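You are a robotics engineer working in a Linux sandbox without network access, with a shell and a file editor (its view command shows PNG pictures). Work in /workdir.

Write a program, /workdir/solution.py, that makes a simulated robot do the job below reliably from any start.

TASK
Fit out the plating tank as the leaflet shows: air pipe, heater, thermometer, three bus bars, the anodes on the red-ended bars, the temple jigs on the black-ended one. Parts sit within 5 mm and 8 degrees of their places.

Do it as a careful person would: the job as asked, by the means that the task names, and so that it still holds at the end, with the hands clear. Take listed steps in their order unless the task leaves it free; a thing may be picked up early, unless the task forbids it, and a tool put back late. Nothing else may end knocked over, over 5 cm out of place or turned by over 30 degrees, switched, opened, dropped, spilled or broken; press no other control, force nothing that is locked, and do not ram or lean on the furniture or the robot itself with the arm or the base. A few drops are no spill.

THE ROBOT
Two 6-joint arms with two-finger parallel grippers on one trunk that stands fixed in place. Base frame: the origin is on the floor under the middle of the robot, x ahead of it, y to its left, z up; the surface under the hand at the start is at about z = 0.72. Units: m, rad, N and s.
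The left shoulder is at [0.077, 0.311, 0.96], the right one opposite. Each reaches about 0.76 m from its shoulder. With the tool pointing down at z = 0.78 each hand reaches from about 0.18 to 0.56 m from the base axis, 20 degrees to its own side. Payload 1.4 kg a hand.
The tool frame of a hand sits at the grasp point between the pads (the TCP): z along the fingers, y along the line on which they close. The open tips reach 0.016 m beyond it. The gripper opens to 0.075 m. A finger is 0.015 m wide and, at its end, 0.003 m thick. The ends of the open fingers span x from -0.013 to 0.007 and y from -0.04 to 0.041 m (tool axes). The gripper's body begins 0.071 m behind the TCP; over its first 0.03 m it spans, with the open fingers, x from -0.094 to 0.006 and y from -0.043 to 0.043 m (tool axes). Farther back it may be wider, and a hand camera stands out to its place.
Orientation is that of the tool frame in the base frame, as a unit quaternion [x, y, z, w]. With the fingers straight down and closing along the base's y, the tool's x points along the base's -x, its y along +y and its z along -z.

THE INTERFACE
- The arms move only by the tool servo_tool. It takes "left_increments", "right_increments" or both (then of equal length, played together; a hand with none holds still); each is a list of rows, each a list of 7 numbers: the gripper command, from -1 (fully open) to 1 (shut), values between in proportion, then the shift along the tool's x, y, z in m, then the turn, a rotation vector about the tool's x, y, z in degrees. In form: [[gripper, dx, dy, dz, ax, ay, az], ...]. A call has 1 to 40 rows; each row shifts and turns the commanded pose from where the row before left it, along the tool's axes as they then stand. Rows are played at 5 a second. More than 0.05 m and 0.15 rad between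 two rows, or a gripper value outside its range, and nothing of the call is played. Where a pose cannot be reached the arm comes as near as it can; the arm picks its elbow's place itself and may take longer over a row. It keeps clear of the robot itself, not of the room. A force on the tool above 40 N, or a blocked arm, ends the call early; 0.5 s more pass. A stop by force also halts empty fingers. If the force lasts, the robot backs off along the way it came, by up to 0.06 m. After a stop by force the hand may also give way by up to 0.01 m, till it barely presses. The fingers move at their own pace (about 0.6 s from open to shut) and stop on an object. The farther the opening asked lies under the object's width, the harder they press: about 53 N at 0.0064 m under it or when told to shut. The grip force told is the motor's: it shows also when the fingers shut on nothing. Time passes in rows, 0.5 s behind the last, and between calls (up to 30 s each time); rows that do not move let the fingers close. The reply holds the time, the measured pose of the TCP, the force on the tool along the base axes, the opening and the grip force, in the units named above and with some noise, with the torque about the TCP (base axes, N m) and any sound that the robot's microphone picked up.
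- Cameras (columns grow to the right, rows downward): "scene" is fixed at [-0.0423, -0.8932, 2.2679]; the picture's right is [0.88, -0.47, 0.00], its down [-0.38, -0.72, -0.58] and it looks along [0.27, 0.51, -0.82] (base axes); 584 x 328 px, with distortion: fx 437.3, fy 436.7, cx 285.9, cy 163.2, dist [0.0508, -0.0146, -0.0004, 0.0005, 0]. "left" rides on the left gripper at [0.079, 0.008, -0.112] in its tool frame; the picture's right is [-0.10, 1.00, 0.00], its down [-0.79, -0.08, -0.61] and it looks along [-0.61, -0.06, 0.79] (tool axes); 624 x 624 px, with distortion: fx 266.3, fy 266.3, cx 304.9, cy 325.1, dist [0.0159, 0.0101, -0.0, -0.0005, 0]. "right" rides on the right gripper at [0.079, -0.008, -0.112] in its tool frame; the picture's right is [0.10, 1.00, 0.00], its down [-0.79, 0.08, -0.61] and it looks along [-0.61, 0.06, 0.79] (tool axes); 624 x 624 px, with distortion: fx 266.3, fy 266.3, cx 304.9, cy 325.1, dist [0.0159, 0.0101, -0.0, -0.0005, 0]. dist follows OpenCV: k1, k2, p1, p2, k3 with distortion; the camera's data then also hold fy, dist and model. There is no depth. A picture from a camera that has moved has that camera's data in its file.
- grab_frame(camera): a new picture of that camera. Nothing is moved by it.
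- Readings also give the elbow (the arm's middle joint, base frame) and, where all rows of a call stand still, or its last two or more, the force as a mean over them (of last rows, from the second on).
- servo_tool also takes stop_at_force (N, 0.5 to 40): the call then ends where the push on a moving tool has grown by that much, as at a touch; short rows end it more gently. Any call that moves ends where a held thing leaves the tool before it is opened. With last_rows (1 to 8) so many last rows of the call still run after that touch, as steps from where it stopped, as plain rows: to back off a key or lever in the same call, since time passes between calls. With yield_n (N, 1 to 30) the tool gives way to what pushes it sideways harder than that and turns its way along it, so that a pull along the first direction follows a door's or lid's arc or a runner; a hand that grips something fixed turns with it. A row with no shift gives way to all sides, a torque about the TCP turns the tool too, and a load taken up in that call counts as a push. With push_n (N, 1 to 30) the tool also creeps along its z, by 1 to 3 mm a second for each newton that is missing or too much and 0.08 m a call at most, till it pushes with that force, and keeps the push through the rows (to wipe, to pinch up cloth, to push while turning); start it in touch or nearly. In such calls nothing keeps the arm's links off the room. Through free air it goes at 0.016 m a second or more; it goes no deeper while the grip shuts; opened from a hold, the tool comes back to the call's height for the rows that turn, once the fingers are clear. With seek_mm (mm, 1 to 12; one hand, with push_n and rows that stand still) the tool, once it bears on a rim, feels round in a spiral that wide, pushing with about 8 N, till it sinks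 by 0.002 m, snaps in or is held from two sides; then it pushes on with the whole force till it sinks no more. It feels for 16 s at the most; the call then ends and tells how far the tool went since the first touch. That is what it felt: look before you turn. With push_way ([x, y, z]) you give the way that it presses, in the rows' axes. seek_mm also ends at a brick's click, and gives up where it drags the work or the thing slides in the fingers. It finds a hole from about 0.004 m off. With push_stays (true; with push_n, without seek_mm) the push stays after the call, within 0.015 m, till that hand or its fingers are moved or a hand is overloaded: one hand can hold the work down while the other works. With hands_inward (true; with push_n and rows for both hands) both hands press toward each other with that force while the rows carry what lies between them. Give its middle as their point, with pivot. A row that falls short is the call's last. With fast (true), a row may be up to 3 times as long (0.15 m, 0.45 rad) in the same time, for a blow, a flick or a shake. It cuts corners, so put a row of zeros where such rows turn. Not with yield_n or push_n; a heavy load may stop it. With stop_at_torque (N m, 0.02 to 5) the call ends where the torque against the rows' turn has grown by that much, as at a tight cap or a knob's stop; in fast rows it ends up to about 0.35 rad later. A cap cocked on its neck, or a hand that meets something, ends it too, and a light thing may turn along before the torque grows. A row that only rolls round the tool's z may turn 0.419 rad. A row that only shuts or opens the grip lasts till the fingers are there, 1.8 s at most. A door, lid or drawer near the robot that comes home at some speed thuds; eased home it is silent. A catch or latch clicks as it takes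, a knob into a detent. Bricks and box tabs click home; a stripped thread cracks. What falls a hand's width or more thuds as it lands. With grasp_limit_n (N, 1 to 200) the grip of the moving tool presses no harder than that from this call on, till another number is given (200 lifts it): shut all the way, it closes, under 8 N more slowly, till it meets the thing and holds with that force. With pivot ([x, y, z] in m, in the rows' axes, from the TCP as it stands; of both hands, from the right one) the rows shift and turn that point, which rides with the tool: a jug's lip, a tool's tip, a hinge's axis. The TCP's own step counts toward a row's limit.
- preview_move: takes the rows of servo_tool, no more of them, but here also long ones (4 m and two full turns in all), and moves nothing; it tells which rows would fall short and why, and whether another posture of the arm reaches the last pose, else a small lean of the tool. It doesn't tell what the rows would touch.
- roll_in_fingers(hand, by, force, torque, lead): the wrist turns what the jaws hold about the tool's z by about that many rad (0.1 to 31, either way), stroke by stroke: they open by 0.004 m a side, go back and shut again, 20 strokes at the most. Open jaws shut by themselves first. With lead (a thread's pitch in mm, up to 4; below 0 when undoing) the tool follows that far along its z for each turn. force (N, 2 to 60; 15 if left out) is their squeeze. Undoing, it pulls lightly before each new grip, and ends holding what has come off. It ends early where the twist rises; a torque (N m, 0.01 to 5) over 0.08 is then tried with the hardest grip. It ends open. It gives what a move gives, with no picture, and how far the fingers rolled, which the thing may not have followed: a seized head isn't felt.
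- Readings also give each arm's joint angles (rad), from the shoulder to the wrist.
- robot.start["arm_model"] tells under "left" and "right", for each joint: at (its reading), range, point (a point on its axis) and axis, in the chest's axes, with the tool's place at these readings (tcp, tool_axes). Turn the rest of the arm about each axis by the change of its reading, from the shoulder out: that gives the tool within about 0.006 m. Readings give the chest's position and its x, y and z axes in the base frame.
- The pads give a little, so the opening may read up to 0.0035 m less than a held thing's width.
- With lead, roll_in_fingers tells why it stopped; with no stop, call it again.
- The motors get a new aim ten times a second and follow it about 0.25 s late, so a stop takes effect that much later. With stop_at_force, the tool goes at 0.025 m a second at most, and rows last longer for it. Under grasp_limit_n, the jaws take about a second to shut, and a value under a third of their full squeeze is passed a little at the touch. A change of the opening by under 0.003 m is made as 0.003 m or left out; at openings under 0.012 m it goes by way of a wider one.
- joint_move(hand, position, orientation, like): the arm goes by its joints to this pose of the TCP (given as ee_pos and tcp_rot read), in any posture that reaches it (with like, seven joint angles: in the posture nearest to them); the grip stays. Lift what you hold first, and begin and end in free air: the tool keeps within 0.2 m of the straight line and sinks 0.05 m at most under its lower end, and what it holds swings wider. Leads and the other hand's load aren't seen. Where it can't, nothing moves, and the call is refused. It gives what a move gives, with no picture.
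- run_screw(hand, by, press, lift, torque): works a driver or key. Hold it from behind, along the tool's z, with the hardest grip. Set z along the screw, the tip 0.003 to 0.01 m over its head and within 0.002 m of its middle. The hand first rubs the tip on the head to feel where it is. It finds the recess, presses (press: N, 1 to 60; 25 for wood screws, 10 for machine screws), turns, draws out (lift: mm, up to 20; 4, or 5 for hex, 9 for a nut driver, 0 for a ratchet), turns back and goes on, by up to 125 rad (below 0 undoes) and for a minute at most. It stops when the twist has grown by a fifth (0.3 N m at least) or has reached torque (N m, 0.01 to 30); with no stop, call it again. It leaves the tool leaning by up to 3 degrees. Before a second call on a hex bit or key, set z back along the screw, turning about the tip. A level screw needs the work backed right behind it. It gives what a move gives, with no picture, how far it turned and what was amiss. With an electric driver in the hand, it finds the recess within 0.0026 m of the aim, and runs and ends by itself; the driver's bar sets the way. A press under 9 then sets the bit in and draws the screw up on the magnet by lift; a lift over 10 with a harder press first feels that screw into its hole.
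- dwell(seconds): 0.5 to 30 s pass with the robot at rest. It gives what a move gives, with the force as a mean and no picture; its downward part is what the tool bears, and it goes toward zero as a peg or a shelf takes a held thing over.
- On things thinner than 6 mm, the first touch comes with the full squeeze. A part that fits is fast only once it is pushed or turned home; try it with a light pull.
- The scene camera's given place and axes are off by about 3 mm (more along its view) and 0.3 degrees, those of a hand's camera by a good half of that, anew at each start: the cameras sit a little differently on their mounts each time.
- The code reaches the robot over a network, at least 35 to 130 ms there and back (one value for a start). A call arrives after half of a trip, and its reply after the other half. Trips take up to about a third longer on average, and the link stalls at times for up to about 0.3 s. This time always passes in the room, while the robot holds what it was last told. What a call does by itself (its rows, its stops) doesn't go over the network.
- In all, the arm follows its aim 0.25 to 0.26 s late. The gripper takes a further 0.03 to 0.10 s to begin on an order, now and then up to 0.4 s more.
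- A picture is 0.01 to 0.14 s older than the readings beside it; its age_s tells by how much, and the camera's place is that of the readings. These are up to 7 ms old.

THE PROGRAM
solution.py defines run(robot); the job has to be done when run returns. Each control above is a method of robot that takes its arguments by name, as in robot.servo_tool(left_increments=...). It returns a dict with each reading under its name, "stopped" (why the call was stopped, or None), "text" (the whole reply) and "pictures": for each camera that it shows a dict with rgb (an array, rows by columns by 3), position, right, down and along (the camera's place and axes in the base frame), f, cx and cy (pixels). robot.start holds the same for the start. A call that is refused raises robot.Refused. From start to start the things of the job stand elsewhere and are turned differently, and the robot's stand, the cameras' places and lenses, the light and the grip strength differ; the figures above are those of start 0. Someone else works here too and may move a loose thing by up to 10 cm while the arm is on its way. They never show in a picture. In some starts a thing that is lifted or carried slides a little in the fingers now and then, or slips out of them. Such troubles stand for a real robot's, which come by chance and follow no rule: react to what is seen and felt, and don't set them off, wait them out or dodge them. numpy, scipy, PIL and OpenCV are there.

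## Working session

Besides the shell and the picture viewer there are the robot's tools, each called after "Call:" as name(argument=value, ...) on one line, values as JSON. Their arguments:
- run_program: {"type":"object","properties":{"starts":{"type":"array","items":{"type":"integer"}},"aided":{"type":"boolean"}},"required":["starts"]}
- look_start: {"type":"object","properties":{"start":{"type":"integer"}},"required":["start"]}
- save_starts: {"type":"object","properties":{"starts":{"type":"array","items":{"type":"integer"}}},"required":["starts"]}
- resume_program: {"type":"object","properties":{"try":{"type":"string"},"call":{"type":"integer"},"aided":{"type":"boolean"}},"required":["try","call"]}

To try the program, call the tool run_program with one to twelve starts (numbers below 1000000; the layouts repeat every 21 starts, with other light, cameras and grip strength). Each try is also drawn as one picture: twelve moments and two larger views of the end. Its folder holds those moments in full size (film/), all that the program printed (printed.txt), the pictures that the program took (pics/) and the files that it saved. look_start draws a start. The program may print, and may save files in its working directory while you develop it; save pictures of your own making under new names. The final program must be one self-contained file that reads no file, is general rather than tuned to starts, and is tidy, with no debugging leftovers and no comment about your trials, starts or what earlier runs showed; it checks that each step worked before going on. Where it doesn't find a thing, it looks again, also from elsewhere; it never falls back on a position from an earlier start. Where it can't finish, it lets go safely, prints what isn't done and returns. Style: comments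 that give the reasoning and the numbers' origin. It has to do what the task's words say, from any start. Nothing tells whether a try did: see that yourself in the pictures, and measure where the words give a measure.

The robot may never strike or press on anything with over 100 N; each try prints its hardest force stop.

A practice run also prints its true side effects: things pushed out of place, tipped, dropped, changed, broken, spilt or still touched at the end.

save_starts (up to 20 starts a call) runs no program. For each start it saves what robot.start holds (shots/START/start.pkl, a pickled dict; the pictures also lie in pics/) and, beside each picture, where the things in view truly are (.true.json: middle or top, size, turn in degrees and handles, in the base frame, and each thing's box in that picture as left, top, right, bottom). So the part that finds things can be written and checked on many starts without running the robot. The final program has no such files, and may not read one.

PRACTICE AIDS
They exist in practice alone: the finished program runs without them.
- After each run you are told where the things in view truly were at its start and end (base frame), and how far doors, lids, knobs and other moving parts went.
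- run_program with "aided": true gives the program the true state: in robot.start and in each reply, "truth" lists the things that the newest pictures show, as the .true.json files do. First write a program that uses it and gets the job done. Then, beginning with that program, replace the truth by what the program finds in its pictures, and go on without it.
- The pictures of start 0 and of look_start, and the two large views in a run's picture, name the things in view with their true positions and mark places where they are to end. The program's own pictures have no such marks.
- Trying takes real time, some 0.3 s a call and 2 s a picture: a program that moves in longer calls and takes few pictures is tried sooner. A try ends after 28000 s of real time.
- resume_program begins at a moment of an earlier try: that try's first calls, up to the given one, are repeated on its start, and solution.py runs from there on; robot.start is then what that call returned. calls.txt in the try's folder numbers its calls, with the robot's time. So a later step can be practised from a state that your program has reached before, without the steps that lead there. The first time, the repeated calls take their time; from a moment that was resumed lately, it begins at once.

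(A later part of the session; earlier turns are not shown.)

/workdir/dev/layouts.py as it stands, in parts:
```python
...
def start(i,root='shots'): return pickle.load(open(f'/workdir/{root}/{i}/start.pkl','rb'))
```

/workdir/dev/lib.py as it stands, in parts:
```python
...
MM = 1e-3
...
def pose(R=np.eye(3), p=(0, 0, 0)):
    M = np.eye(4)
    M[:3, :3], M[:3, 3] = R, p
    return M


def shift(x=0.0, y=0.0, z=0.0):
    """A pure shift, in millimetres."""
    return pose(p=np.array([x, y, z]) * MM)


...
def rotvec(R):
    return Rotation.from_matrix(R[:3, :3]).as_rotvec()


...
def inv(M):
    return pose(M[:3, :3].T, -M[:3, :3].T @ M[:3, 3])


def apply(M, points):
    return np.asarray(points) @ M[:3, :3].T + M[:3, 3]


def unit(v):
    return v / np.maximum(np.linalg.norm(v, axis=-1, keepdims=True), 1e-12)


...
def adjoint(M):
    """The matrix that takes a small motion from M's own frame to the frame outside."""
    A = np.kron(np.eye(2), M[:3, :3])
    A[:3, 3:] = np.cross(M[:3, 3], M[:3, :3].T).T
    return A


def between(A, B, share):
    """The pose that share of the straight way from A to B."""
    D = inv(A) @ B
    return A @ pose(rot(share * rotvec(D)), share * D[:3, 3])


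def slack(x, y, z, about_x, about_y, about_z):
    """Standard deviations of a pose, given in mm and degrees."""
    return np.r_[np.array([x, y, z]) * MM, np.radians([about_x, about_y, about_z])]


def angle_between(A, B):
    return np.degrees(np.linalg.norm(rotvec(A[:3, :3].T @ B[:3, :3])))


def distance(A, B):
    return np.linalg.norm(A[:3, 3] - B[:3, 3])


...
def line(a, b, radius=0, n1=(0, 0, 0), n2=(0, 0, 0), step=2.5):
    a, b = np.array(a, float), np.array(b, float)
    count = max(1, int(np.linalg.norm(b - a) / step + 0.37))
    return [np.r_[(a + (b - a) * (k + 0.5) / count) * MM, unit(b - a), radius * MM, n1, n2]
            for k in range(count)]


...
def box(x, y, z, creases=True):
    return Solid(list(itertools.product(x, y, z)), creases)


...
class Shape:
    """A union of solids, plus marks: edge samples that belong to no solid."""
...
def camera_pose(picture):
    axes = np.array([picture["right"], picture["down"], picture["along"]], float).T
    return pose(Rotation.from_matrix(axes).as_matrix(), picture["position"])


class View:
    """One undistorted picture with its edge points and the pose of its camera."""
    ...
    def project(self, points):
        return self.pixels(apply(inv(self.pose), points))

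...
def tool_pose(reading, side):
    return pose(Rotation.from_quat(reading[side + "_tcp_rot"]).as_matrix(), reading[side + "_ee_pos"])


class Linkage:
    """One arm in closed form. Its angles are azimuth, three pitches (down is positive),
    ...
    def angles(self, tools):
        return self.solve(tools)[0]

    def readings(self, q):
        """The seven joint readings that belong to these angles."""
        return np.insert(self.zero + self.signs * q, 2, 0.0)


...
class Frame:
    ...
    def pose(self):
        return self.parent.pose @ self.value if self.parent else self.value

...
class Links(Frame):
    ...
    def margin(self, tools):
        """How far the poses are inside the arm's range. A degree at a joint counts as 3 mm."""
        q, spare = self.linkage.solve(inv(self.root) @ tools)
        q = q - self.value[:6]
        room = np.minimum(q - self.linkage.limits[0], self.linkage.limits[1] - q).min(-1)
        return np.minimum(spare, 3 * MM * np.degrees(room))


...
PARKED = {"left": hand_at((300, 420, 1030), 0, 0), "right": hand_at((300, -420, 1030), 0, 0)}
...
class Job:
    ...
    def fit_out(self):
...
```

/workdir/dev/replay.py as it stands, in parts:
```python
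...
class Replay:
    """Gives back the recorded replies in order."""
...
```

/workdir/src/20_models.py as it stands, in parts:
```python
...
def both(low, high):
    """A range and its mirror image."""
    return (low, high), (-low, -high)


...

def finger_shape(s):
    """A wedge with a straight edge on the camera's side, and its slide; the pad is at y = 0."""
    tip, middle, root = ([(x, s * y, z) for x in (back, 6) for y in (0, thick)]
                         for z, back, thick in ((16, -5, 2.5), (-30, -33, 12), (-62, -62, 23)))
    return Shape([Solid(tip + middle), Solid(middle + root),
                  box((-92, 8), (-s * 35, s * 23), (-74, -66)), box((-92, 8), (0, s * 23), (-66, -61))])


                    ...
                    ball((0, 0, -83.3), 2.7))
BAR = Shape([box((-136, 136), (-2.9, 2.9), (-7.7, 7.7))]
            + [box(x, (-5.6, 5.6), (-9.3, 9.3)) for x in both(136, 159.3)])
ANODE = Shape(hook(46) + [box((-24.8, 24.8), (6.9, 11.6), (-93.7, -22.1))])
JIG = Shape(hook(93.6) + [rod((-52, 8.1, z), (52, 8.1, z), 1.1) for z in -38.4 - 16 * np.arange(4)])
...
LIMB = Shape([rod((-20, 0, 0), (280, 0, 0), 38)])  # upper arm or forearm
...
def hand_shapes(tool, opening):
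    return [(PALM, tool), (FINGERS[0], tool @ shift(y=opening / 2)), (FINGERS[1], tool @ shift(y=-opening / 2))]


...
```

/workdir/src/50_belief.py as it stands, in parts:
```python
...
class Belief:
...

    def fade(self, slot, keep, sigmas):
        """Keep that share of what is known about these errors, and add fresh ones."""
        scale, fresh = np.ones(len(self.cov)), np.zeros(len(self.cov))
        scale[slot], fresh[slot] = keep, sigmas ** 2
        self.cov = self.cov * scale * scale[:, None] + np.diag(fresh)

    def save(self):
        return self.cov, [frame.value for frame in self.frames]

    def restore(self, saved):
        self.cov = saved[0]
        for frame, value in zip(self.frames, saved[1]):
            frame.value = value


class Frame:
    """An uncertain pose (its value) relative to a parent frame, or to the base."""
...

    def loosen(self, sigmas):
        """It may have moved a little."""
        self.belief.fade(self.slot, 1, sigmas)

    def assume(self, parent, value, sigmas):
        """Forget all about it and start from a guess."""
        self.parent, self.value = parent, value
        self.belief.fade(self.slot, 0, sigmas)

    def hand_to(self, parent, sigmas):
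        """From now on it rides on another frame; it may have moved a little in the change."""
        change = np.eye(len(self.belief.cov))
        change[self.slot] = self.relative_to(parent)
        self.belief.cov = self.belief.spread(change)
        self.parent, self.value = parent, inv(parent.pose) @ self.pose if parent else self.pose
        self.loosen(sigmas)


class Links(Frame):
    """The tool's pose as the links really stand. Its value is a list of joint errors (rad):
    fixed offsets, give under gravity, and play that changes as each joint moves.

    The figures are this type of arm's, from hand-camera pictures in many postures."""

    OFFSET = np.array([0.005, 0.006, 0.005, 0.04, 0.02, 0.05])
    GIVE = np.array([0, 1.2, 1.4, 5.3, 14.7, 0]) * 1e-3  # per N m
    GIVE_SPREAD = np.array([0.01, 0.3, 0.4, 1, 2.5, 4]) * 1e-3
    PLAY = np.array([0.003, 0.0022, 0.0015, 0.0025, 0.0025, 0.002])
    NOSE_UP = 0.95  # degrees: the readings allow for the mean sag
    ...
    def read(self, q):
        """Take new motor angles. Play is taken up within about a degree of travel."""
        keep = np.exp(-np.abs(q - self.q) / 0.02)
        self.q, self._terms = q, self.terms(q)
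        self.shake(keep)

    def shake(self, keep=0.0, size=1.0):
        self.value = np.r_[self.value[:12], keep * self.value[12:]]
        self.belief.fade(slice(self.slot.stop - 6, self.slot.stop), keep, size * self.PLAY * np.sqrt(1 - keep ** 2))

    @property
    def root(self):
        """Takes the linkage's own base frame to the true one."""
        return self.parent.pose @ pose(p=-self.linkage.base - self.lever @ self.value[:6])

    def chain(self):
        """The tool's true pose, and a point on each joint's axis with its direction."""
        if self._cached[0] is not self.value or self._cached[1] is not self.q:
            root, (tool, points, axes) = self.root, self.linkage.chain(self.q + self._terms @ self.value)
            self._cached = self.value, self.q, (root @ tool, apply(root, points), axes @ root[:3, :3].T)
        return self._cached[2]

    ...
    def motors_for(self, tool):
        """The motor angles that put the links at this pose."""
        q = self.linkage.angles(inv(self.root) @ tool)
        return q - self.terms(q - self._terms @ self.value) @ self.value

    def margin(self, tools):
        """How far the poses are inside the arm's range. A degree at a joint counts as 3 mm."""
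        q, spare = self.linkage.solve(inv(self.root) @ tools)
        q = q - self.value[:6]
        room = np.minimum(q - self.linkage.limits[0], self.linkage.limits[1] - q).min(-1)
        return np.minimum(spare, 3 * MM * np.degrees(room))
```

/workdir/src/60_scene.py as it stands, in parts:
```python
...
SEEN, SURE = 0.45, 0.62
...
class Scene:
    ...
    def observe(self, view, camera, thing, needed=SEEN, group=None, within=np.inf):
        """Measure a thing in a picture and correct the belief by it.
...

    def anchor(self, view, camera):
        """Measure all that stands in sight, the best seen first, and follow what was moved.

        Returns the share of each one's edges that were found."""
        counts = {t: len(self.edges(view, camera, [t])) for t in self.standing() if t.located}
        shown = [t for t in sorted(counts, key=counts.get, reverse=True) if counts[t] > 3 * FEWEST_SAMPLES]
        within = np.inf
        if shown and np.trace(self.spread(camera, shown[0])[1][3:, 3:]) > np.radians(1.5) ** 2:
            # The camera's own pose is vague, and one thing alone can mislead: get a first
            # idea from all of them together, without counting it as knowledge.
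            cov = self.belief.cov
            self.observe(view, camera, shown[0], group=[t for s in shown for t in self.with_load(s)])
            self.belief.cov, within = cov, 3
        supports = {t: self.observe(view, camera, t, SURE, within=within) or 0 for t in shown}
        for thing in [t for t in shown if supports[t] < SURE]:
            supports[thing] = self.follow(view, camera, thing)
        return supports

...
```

View /workdir/v/a.png

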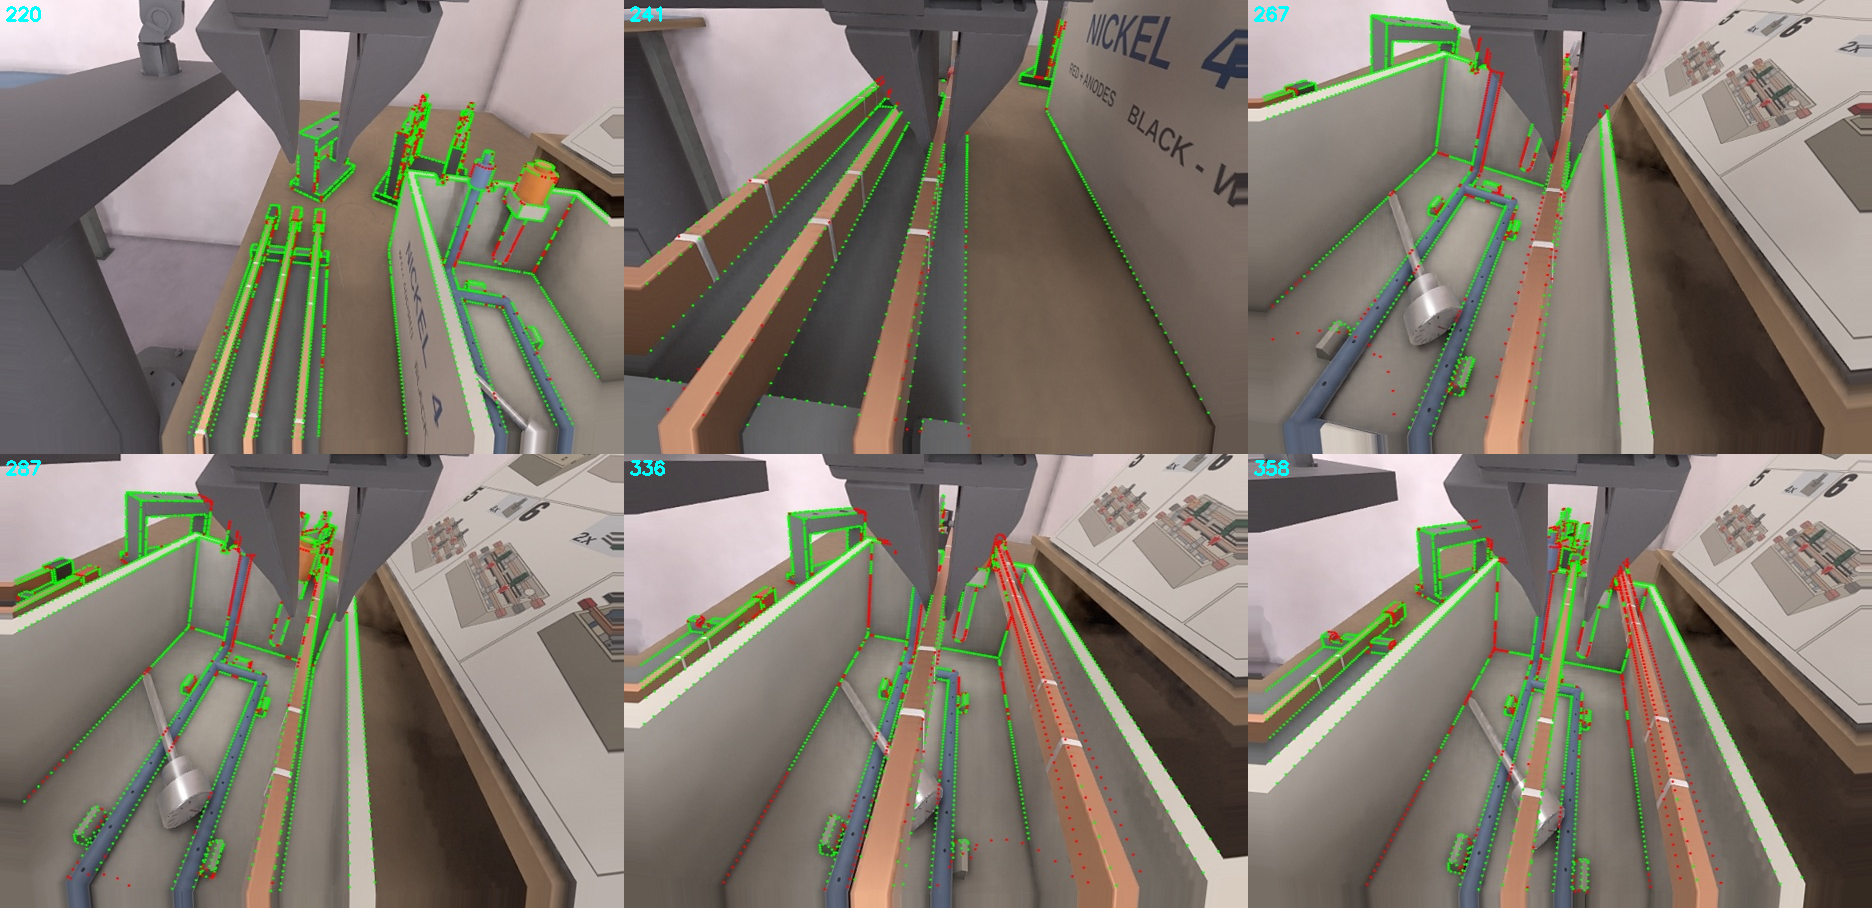

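```bash
cd /workdir && cat > dev/t23.py <<'E'
import sys;sys.path.insert(0,'dev')
from lib import *;from replay import *
R=Replay('runs/011_start5');J=Job(R)
look=Job.look;out=[]
def lk(s,arm,*p):
    r=look(s,arm,*p)
    if R.n in (220,223,230,291,294,362):
        rows=[]
        for b in s.scene.bars:
            if b.parent is not s.scene.rest:continue
            u=np.arange(-165,165,.2);v=np.arange(-6,6,.2)
            U,V=np.meshgrid(u,v);P=apply(b.pose,np.c_[U.ravel(),V.ravel(),0*U.ravel()+7.9]*MM)
            xy=s.view.project(P).astype(np.float32).reshape(*U.shape,2)
            im=cv2.remap(s.view.rgb,xy[...,0],xy[...,1],cv2.INTER_CUBIC)
            blue=im[22:38,:,2].mean(0)-.6*im[22:38,:,0].mean(0);blue=blue-cv2.medianBlur(np.clip(blue+100,0,255).astype(np.uint8)[None],61)[0]+100
            from scipy.signal import find_peaks,peak_widths
            pk=find_peaks(blue,prominence=12)[0];pk=pk[abs(u[pk])<100];w=peak_widths(blue,pk)
            print(R.n,s.scene.bars.index(b),[('%.1f'%(-165+.1*(a+c)),'%.1f'%(.2*(c-a))) for a,c in zip(w[2],w[3])])
            out.append(im[...,::-1].clip(0,255).astype(np.uint8))
    if R.n>=362:raise EOFError
    return r
Job.look=lk
try:J.fit_out()
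except EOFError:pass
cv2.imwrite('v/a.png',np.vstack(out))
E
time OMP_NUM_THREADS=1 python3 dev/t23.py
```

```text
220 0 [('-62.4', '2.4'), ('-37.4', '2.3'), ('37.8', '1.9')]
220 1 [('-62.2', '2.3'), ('-37.1', '2.4'), ('38.1', '1.9')]
220 2 [('-72.3', '2.7'), ('-47.2', '2.5'), ('48.1', '1.9'), ('56.8', '1.2')]
223 0 [('-62.0', '3.3'), ('-36.9', '2.7'), ('38.2', '2.0'), ('63.3', '1.9')]
223 1 [('-37.0', '2.4'), ('38.4', '1.9'), ('63.6', '1.9')]
223 2 [('-72.2', '3.0'), ('-47.3', '2.7'), ('48.4', '2.0'), ('73.5', '1.9')]
230 0 [('-61.8', '3.3'), ('-36.8', '3.1'), ('38.4', '2.0'), ('63.4', '1.9')]
230 1 [('38.5', '2.1'), ('63.5', '1.9')]
230 2 [('-46.9', '3.0'), ('48.3', '1.9'), ('73.5', '1.9')]
291 1 [('-62.6', '2.6'), ('-37.6', '2.5'), ('37.6', '1.9')]
291 2 [('-72.7', '2.8'), ('-47.5', '2.5'), ('47.7', '1.9')]
294 1 [('-62.6', '3.4'), ('-37.6', '2.7'), ('37.6', '2.0'), ('62.6', '2.0')]
294 2 [('-72.5', '2.9'), ('-47.4', '2.9'), ('47.6', '2.0'), ('72.7', '1.9')]
362 1 [('-62.2', '2.7'), ('-37.2', '2.3'), ('37.9', '2.0')]
real	0m27.872s
user	0m26.820s
sys	0m0.607s
```

```bash
cd /workdir && cat > dev/t24.py <<'E'
import sys;sys.path.insert(0,'dev')
from lib import *;from replay import *
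np.set_printoptions(linewidth=200,precision=1,suppress=True)
R=Replay('runs/011_start0');J=Job(R)
try:J.fit_out()
except Trouble as e:print(e,R.n)
for a in J.arms:
    print(a.side,a.hand.pose[:3,3]*1e3,np.degrees(a.links.value[:6]),'margin',a.links.margin(np.array([a.hand.pose,PARKED[a.side]]))*1e3)
    for M in (a.hand.pose,PARKED[a.side]):print(np.degrees(a.linkage.angles(M)))
    print(np.degrees(a.linkage.limits))
E
OMP_NUM_THREADS=1 python3 dev/t24.py; head -12 runs/011_start0/trace.txt | cut -c1-200
```

```text
no free way for the left hand 6
left [ 370.3  217.6 1051.3] [-0.  -0.  -0.  -2.1 -0.2 -0.3] margin [19.5 -4.9]
[-14.3 -80.6  63.4  93.2   2.5 -13.7]
[ 22.9 -81.1  69.7 101.4  -0.   22.9]
[[-173.  -178.   -11.8  -74.2  -88.  -118. ]
 [ 148.    28.   161.2  101.8   88.   118. ]]
right [ 301.4 -420.1 1029.4] [0. 0. 0. 0. 0. 0.] margin [1.9 1.4]
[-22.8 -80.8  69.6 101.2  -0.1 -22.1]
[-22.9 -81.1  69.7 101.4   0.  -22.9]
[[-148.  -178.   -11.8  -74.2  -88.  -118. ]
 [ 173.    28.   161.2  101.8   88.   118. ]]
    2 r play23 at [303 -420 1028] miss [1.4 -0.1 -0.6] [-0.2 -0.0 -0.7] trim [-0.0 0.0 0.0] F [0 -0 -3] w 75.0  
    4 l play21 at [374 219 1048] miss [1.2 -0.5 -0.3] [-0.3 -0.2 -0.9] trim [-0.0 0.0 0.0] F [-6 3 -5] w 75.0  
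  6 LOOK l  | []
Traceback (most recent call last):
  File "solution.py", line 1465, in run
    try:Job(Recorder(robot)).fit_out()
        ~~~~~~~~~~~~~~~~~~~~~~~~~~~~^^
  File "solution.py", line 1376, in fit_out
    self.survey()
    ~~~~~~~~~~~^^
  File "solution.py", line 1281, in survey
    self.travel(arm, LOOKOUTS[arm.side][turn_number])
```

```bash
cd /workdir && cp -r src dev/src_v1 && python3 - <<'E'
import re
def sub(path,a,b,n=1):
    t=open(path).read();assert t.count(a)>=1,(path,a);open(path,'w').write(t.replace(a,b,n))
sub('src/20_models.py','''def finger_shape(s):''','''def bar_shape(hook_place=None):
    """A flat bar with end caps. Two white rings, 25 mm apart, mark each hook's place."""
    solids = [box((-136, 136), (-2.9, 2.9), (-7.7, 7.7))]
    solids += [box(x, (-5.6, 5.6), (-9.3, 9.3)) for x in both(136, 159.3)]
    ring, marks = [(-3.1, -7.7), (-3.1, 7.9), (3.1, 7.9), (3.1, -7.7)], []
    for s, edge in itertools.product((-1, 1), (-13.5, -11.5, 11.5, 13.5) if hook_place else ()):
        for a, b, step in zip(ring, ring[1:], (4, 1, 4)):
            marks += line((s * hook_place + edge, *a), (s * hook_place + edge, *b), step=step)
    return Shape(solids, marks)


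def finger_shape(s):''')
sub('src/20_models.py','''BAR = Shape([box((-136, 136), (-2.9, 2.9), (-7.7, 7.7))]
            + [box(x, (-5.6, 5.6), (-9.3, 9.3)) for x in both(136, 159.3)])
''','''BAR, RED_BAR, BLACK_BAR = bar_shape(), bar_shape(50), bar_shape(60)
''')
sub('src/50_belief.py','''    def fade(self, slot, keep, sigmas):
        """Keep that share of what is known about these errors, and add fresh ones."""
        scale, fresh = np.ones(len(self.cov)), np.zeros(len(self.cov))
        scale[slot], fresh[slot] = keep, sigmas ** 2
        self.cov = self.cov * scale * scale[:, None] + np.diag(fresh)
''','''    def fade(self, slot, keep, root):
        """Keep that share of what is known about these errors, and add fresh ones: root's columns."""
        scale = np.ones(len(self.cov))
        scale[slot] = keep
        self.cov = self.cov * scale * scale[:, None]
        self.cov[slot, slot] += root @ root.T
''')
sub('src/50_belief.py','''    def loosen(self, sigmas):
        """It may have moved a little."""
        self.belief.fade(self.slot, 1, sigmas)
''','''    def loosen(self, sigmas, axes=np.eye(4)):
        """It may have moved by so much along and about these axes, given in its own frame."""
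        self.belief.fade(self.slot, 1, adjoint(axes) * sigmas)
''')
sub('src/50_belief.py','self.belief.fade(self.slot, 0, sigmas)','self.belief.fade(self.slot, 0, np.diag(sigmas))')
sub('src/50_belief.py','''        self.belief.fade(slice(self.slot.stop - 6, self.slot.stop), keep, size * self.PLAY * np.sqrt(1 - keep ** 2))''',
'''        self.belief.fade(slice(self.slot.stop - 6, self.slot.stop), keep,
                         np.diag(size * self.PLAY * np.sqrt(1 - keep ** 2)))''')
sub('src/50_belief.py','''    def hand_to(self, parent, sigmas):
        """From now on it rides on another frame; it may have moved a little in the change."""''','''    def hand_to(self, parent):
        """From now on it rides on another frame."""''')
sub('src/50_belief.py','''        self.loosen(sigmas)


class Links''','''

class Links''')
sub('src/50_belief.py','''        return np.minimum(spare, 3 * MM * np.degrees(room))''','''        return np.minimum(spare, 3 * MM * np.degrees(room))

    def nearest(self, q):
        """The nearest link angles that are 2 degrees inside the range, with the elbow still bent."""
        low, high = self.linkage.limits + self.value[:6] + np.radians([[2], [-2]])
        low[2] = np.radians(12)
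        return q.clip(low, high)''')
sub('src/60_scene.py','''    def anchor(self, view, camera):''','''    def observe_loose(self, view, camera, thing, sigmas, axes=np.eye(4)):
        """Measure a thing that has most likely kept its place, but may have slipped by so much."""
        before = self.belief.save()
        support = self.observe(view, camera, thing) or 0
        kept, needed = self.belief.save(), max(SEEN, support + 0.08)
        self.belief.restore(before)
        thing.loosen(sigmas, axes)
        slipped = self.observe(view, camera, thing, needed) or 0
        if slipped < needed:
            self.belief.restore(kept)
        view.pose = camera.pose
        return slipped if slipped >= needed else support

    def tell_bars_apart(self, view):
        """The bar with the least red end caps is the black one."""
        caps = np.array([(s * x, 0, 9.4) for s in (-1, 1) for x in range(140, 157, 4)]) * MM
        blinds = self.shapes(self.bars) + [s for arm in self.arms for s in arm.shapes()]
        colours = [view.colours(apply(bar.pose, caps), blinds) for bar in self.bars]
        if min(map(len, colours)) >= 4:
            redness = [np.median(c[:, 0] / c.sum(1)) for c in colours]
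            if sorted(redness)[1] > min(redness) + 0.1:
                for bar, value in zip(self.bars, redness):
                    bar.shape = BLACK_BAR if value == min(redness) else RED_BAR

    def anchor(self, view, camera):''')
E
cat > src/55_arm.py <<'E'
# ------------------------------------------------------------------- the arms

class Trouble(Exception):
    """A step did not go as planned."""


def raised(M, height):
    return shift(z=height) @ M


def subdivide(poses, step):
    """The poses after the first, with more between them at most step mm or step / 4 degrees apart."""
    result = []
    for A, B in zip(poses, poses[1:]):
        count = int(max(distance(A, B) / MM, 4 * angle_between(A, B)) / step) + 1
        result += [between(A, B, k / count) for k in range(1, count + 1)]
    return result


class Arm:
    """Moves one hand to true poses, as far as the belief knows the arm's errors.

    Three poses are kept in the motors' terms: where they read, where they are meant to
    read (the aim), and the command. The command leads each joint by what its friction
    will cost, and adds trims that are learnt from the misses."""

    DRAG = np.array([1.5, 4, 4, 10, 11, 9]) * 1e-3  # rad by which a joint trails a slow command
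    FINGERTIPS = np.array([[0, 0, 8 * MM]])

    def __init__(self, robot, belief, side):
        self.robot, self.side = robot, side
        self.linkage = Linkage(robot.start, side)
        self.links = Links(belief, self.linkage)
        self.hand = Frame(belief, self.links, np.eye(4), slack(0.5, 0.5, 0.5, 0.2, 0.2, 0.2))
        self.read = self.aim = self.command = self.linkage.tool(self.linkage.at_start)
        self.mount = inv(self.read) @ camera_pose(robot.start["pictures"][side])
        self.camera = Frame(belief, self.hand, self.mount, slack(1.2, 1.2, 2, 0.2, 0.2, 0.2))
        self.lead, self.joint_trim, self.trim = np.zeros(6), np.zeros(6), np.zeros(3)
        self.grip, self.opening = -1.0, robot.start[side + "_grip_width"] / MM
        self.in_step = False  # whether self.command is exactly the robot's own commanded pose
        self.held = None

    def shapes(self):
        """Hand and arm as they stand now."""
        _, points, axes = self.links.chain()
        limbs = [(LIMB, pose(np.c_[way, axes[1], np.cross(way, axes[1])], a))
                 for a, way in zip(points[1:3], unit(np.diff(points[1:4], axis=0)))]
        return hand_shapes(self.hand.pose, self.opening) + limbs

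    def note(self, reply):
        self.read, self.opening = tool_pose(reply, self.side), reply[self.side + "_grip_width"] / MM
        self.links.read(self.linkage.angles(self.read))

    def wait(self, seconds=0.5):
        self.note(self.robot.dwell(seconds=seconds))

    def picture(self):
        self.wait()
        # A picture's pose has more digits than a reading, so it serves as the reading.
        view = View(self.robot.grab_frame(camera=self.side)["pictures"][self.side])
        self.read = view.pose @ inv(self.mount)
        self.links.read(self.linkage.angles(self.read))
        return view

    def get_in_step(self):
        """Stay where the hand is, by a move after which the commanded pose is known exactly."""
        here = self.read
        self.note(self.robot.joint_move(hand=self.side, position=here[:3, 3].tolist(),
                                        orientation=Rotation.from_matrix(here[:3, :3]).as_quat().tolist(),
                                        like=self.linkage.readings(self.linkage.angles(here)).tolist()))
        self.aim, self.command, self.in_step = here, here, True

    def play(self, commands, pace, **options):
        """Command these poses in turn, at pace mm a row. False if the robot stopped short."""
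        way = [self.command] + subdivide([self.command] + commands, pace)
        for first in range(0, len(way) - 1, 40):
            stretch = way[first:first + 41]
            steps = [inv(A) @ B for A, B in zip(stretch, stretch[1:])]
            rows = [[self.grip, *D[:3, 3].tolist(), *np.degrees(rotvec(D)).tolist()] for D in steps]
            reply = self.robot.servo_tool(**{self.side + "_increments": rows}, **options)
            self.note(reply)
            if reply["stopped"]:
                # The robot leaves its command on the way, as far along as the tool got.
                self.command = min(stretch[:1] + subdivide(stretch, 1), key=lambda M: distance(M, self.read))
                self.aim, self.in_step = self.read, False
                return False
            self.command = stretch[-1]
        return True

    def aim_at(self, tool):
        """Make this true pose the aim, and return the command for it."""
        q = self.links.motors_for(tool @ inv(self.hand.value))
        self.lead = (self.lead + 4 * (q - self.linkage.angles(self.aim)) / self.DRAG).clip(-1, 1)
        self.aim = self.linkage.tool(q)
        return pose(p=self.trim) @ self.linkage.tool(q + self.lead * self.DRAG + self.joint_trim)

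    def go(self, tools, pace=30):
        """Straight from pose to pose, through free air."""
        self.trim, self.joint_trim = np.zeros(3), np.zeros(6)
        return self.play([self.aim_at(tool) for tool in tools], pace)

    def miss(self, points):
        """The way from where these points of the hand are to their aim."""
        return apply(self.aim, points) - apply(self.read, points)

    def step_to(self, tool, points, gain=0.4):
        """One short, slow step that takes back a share of the last miss of these points.

        Each step scatters by about half a millimetre, so taking back more would only add noise."""
        self.trim = (self.trim + gain * self.miss(points).mean(0).clip(-3 * MM, 3 * MM)).clip(-8 * MM, 8 * MM)
        return self.play([self.aim_at(tool)], 12, stop_at_force=40)

    def settle(self, tool, points, within):
        """In free air, turn the hand to this pose and bring these points to within so many mm."""
        for _ in range(6):
            self.step_to(tool, points)
            turn_miss = (self.linkage.angles(self.aim) - self.links.q)[3:]
            if np.abs(turn_miss).max() < 0.008 and np.linalg.norm(self.miss(points), axis=1).max() < within * MM:
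                break
            self.joint_trim[3:] += 0.5 * turn_miss.clip(-0.02, 0.02)

    def creep(self, tools, points, step):
        """Follow these poses in short steps. False, and no longer pressing, if the hand is held back."""
        here = self.hand.pose @ inv(self.read) @ self.aim
        free = self.trim
        for tool in subdivide([here] + tools, step):
            way = unit(apply(tool, points).mean(0) - apply(here, points).mean(0))
            # A lag of 3.5 mm is over three times the scatter, and presses with about 9 N.
            for gain in (0.4, 0):
                moving = self.step_to(tool, points, gain)
                lag = self.miss(points).mean(0) @ way
                if not moving or lag < 3.5 * MM:
                    break
            if not moving or lag + max(0, (self.trim - free) @ way) > 5 * MM:
                self.trim = free
                self.relax()
                return False
            here, free = tool, self.trim if lag < MM else free
        return True

    def relax(self):
        """Stop pressing."""
        self.lead, self.aim = np.zeros(6), self.read
        self.play([self.aim_at(self.hand.pose)], 12)

    def open_to(self, width):
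        """Set the fingers; 0 shuts them with full force."""
        self.grip = float(np.clip(1 - width / 37.5, -1, 1))
        self.play([self.command] * 2, 12)
E
```

```text
(no output)
```

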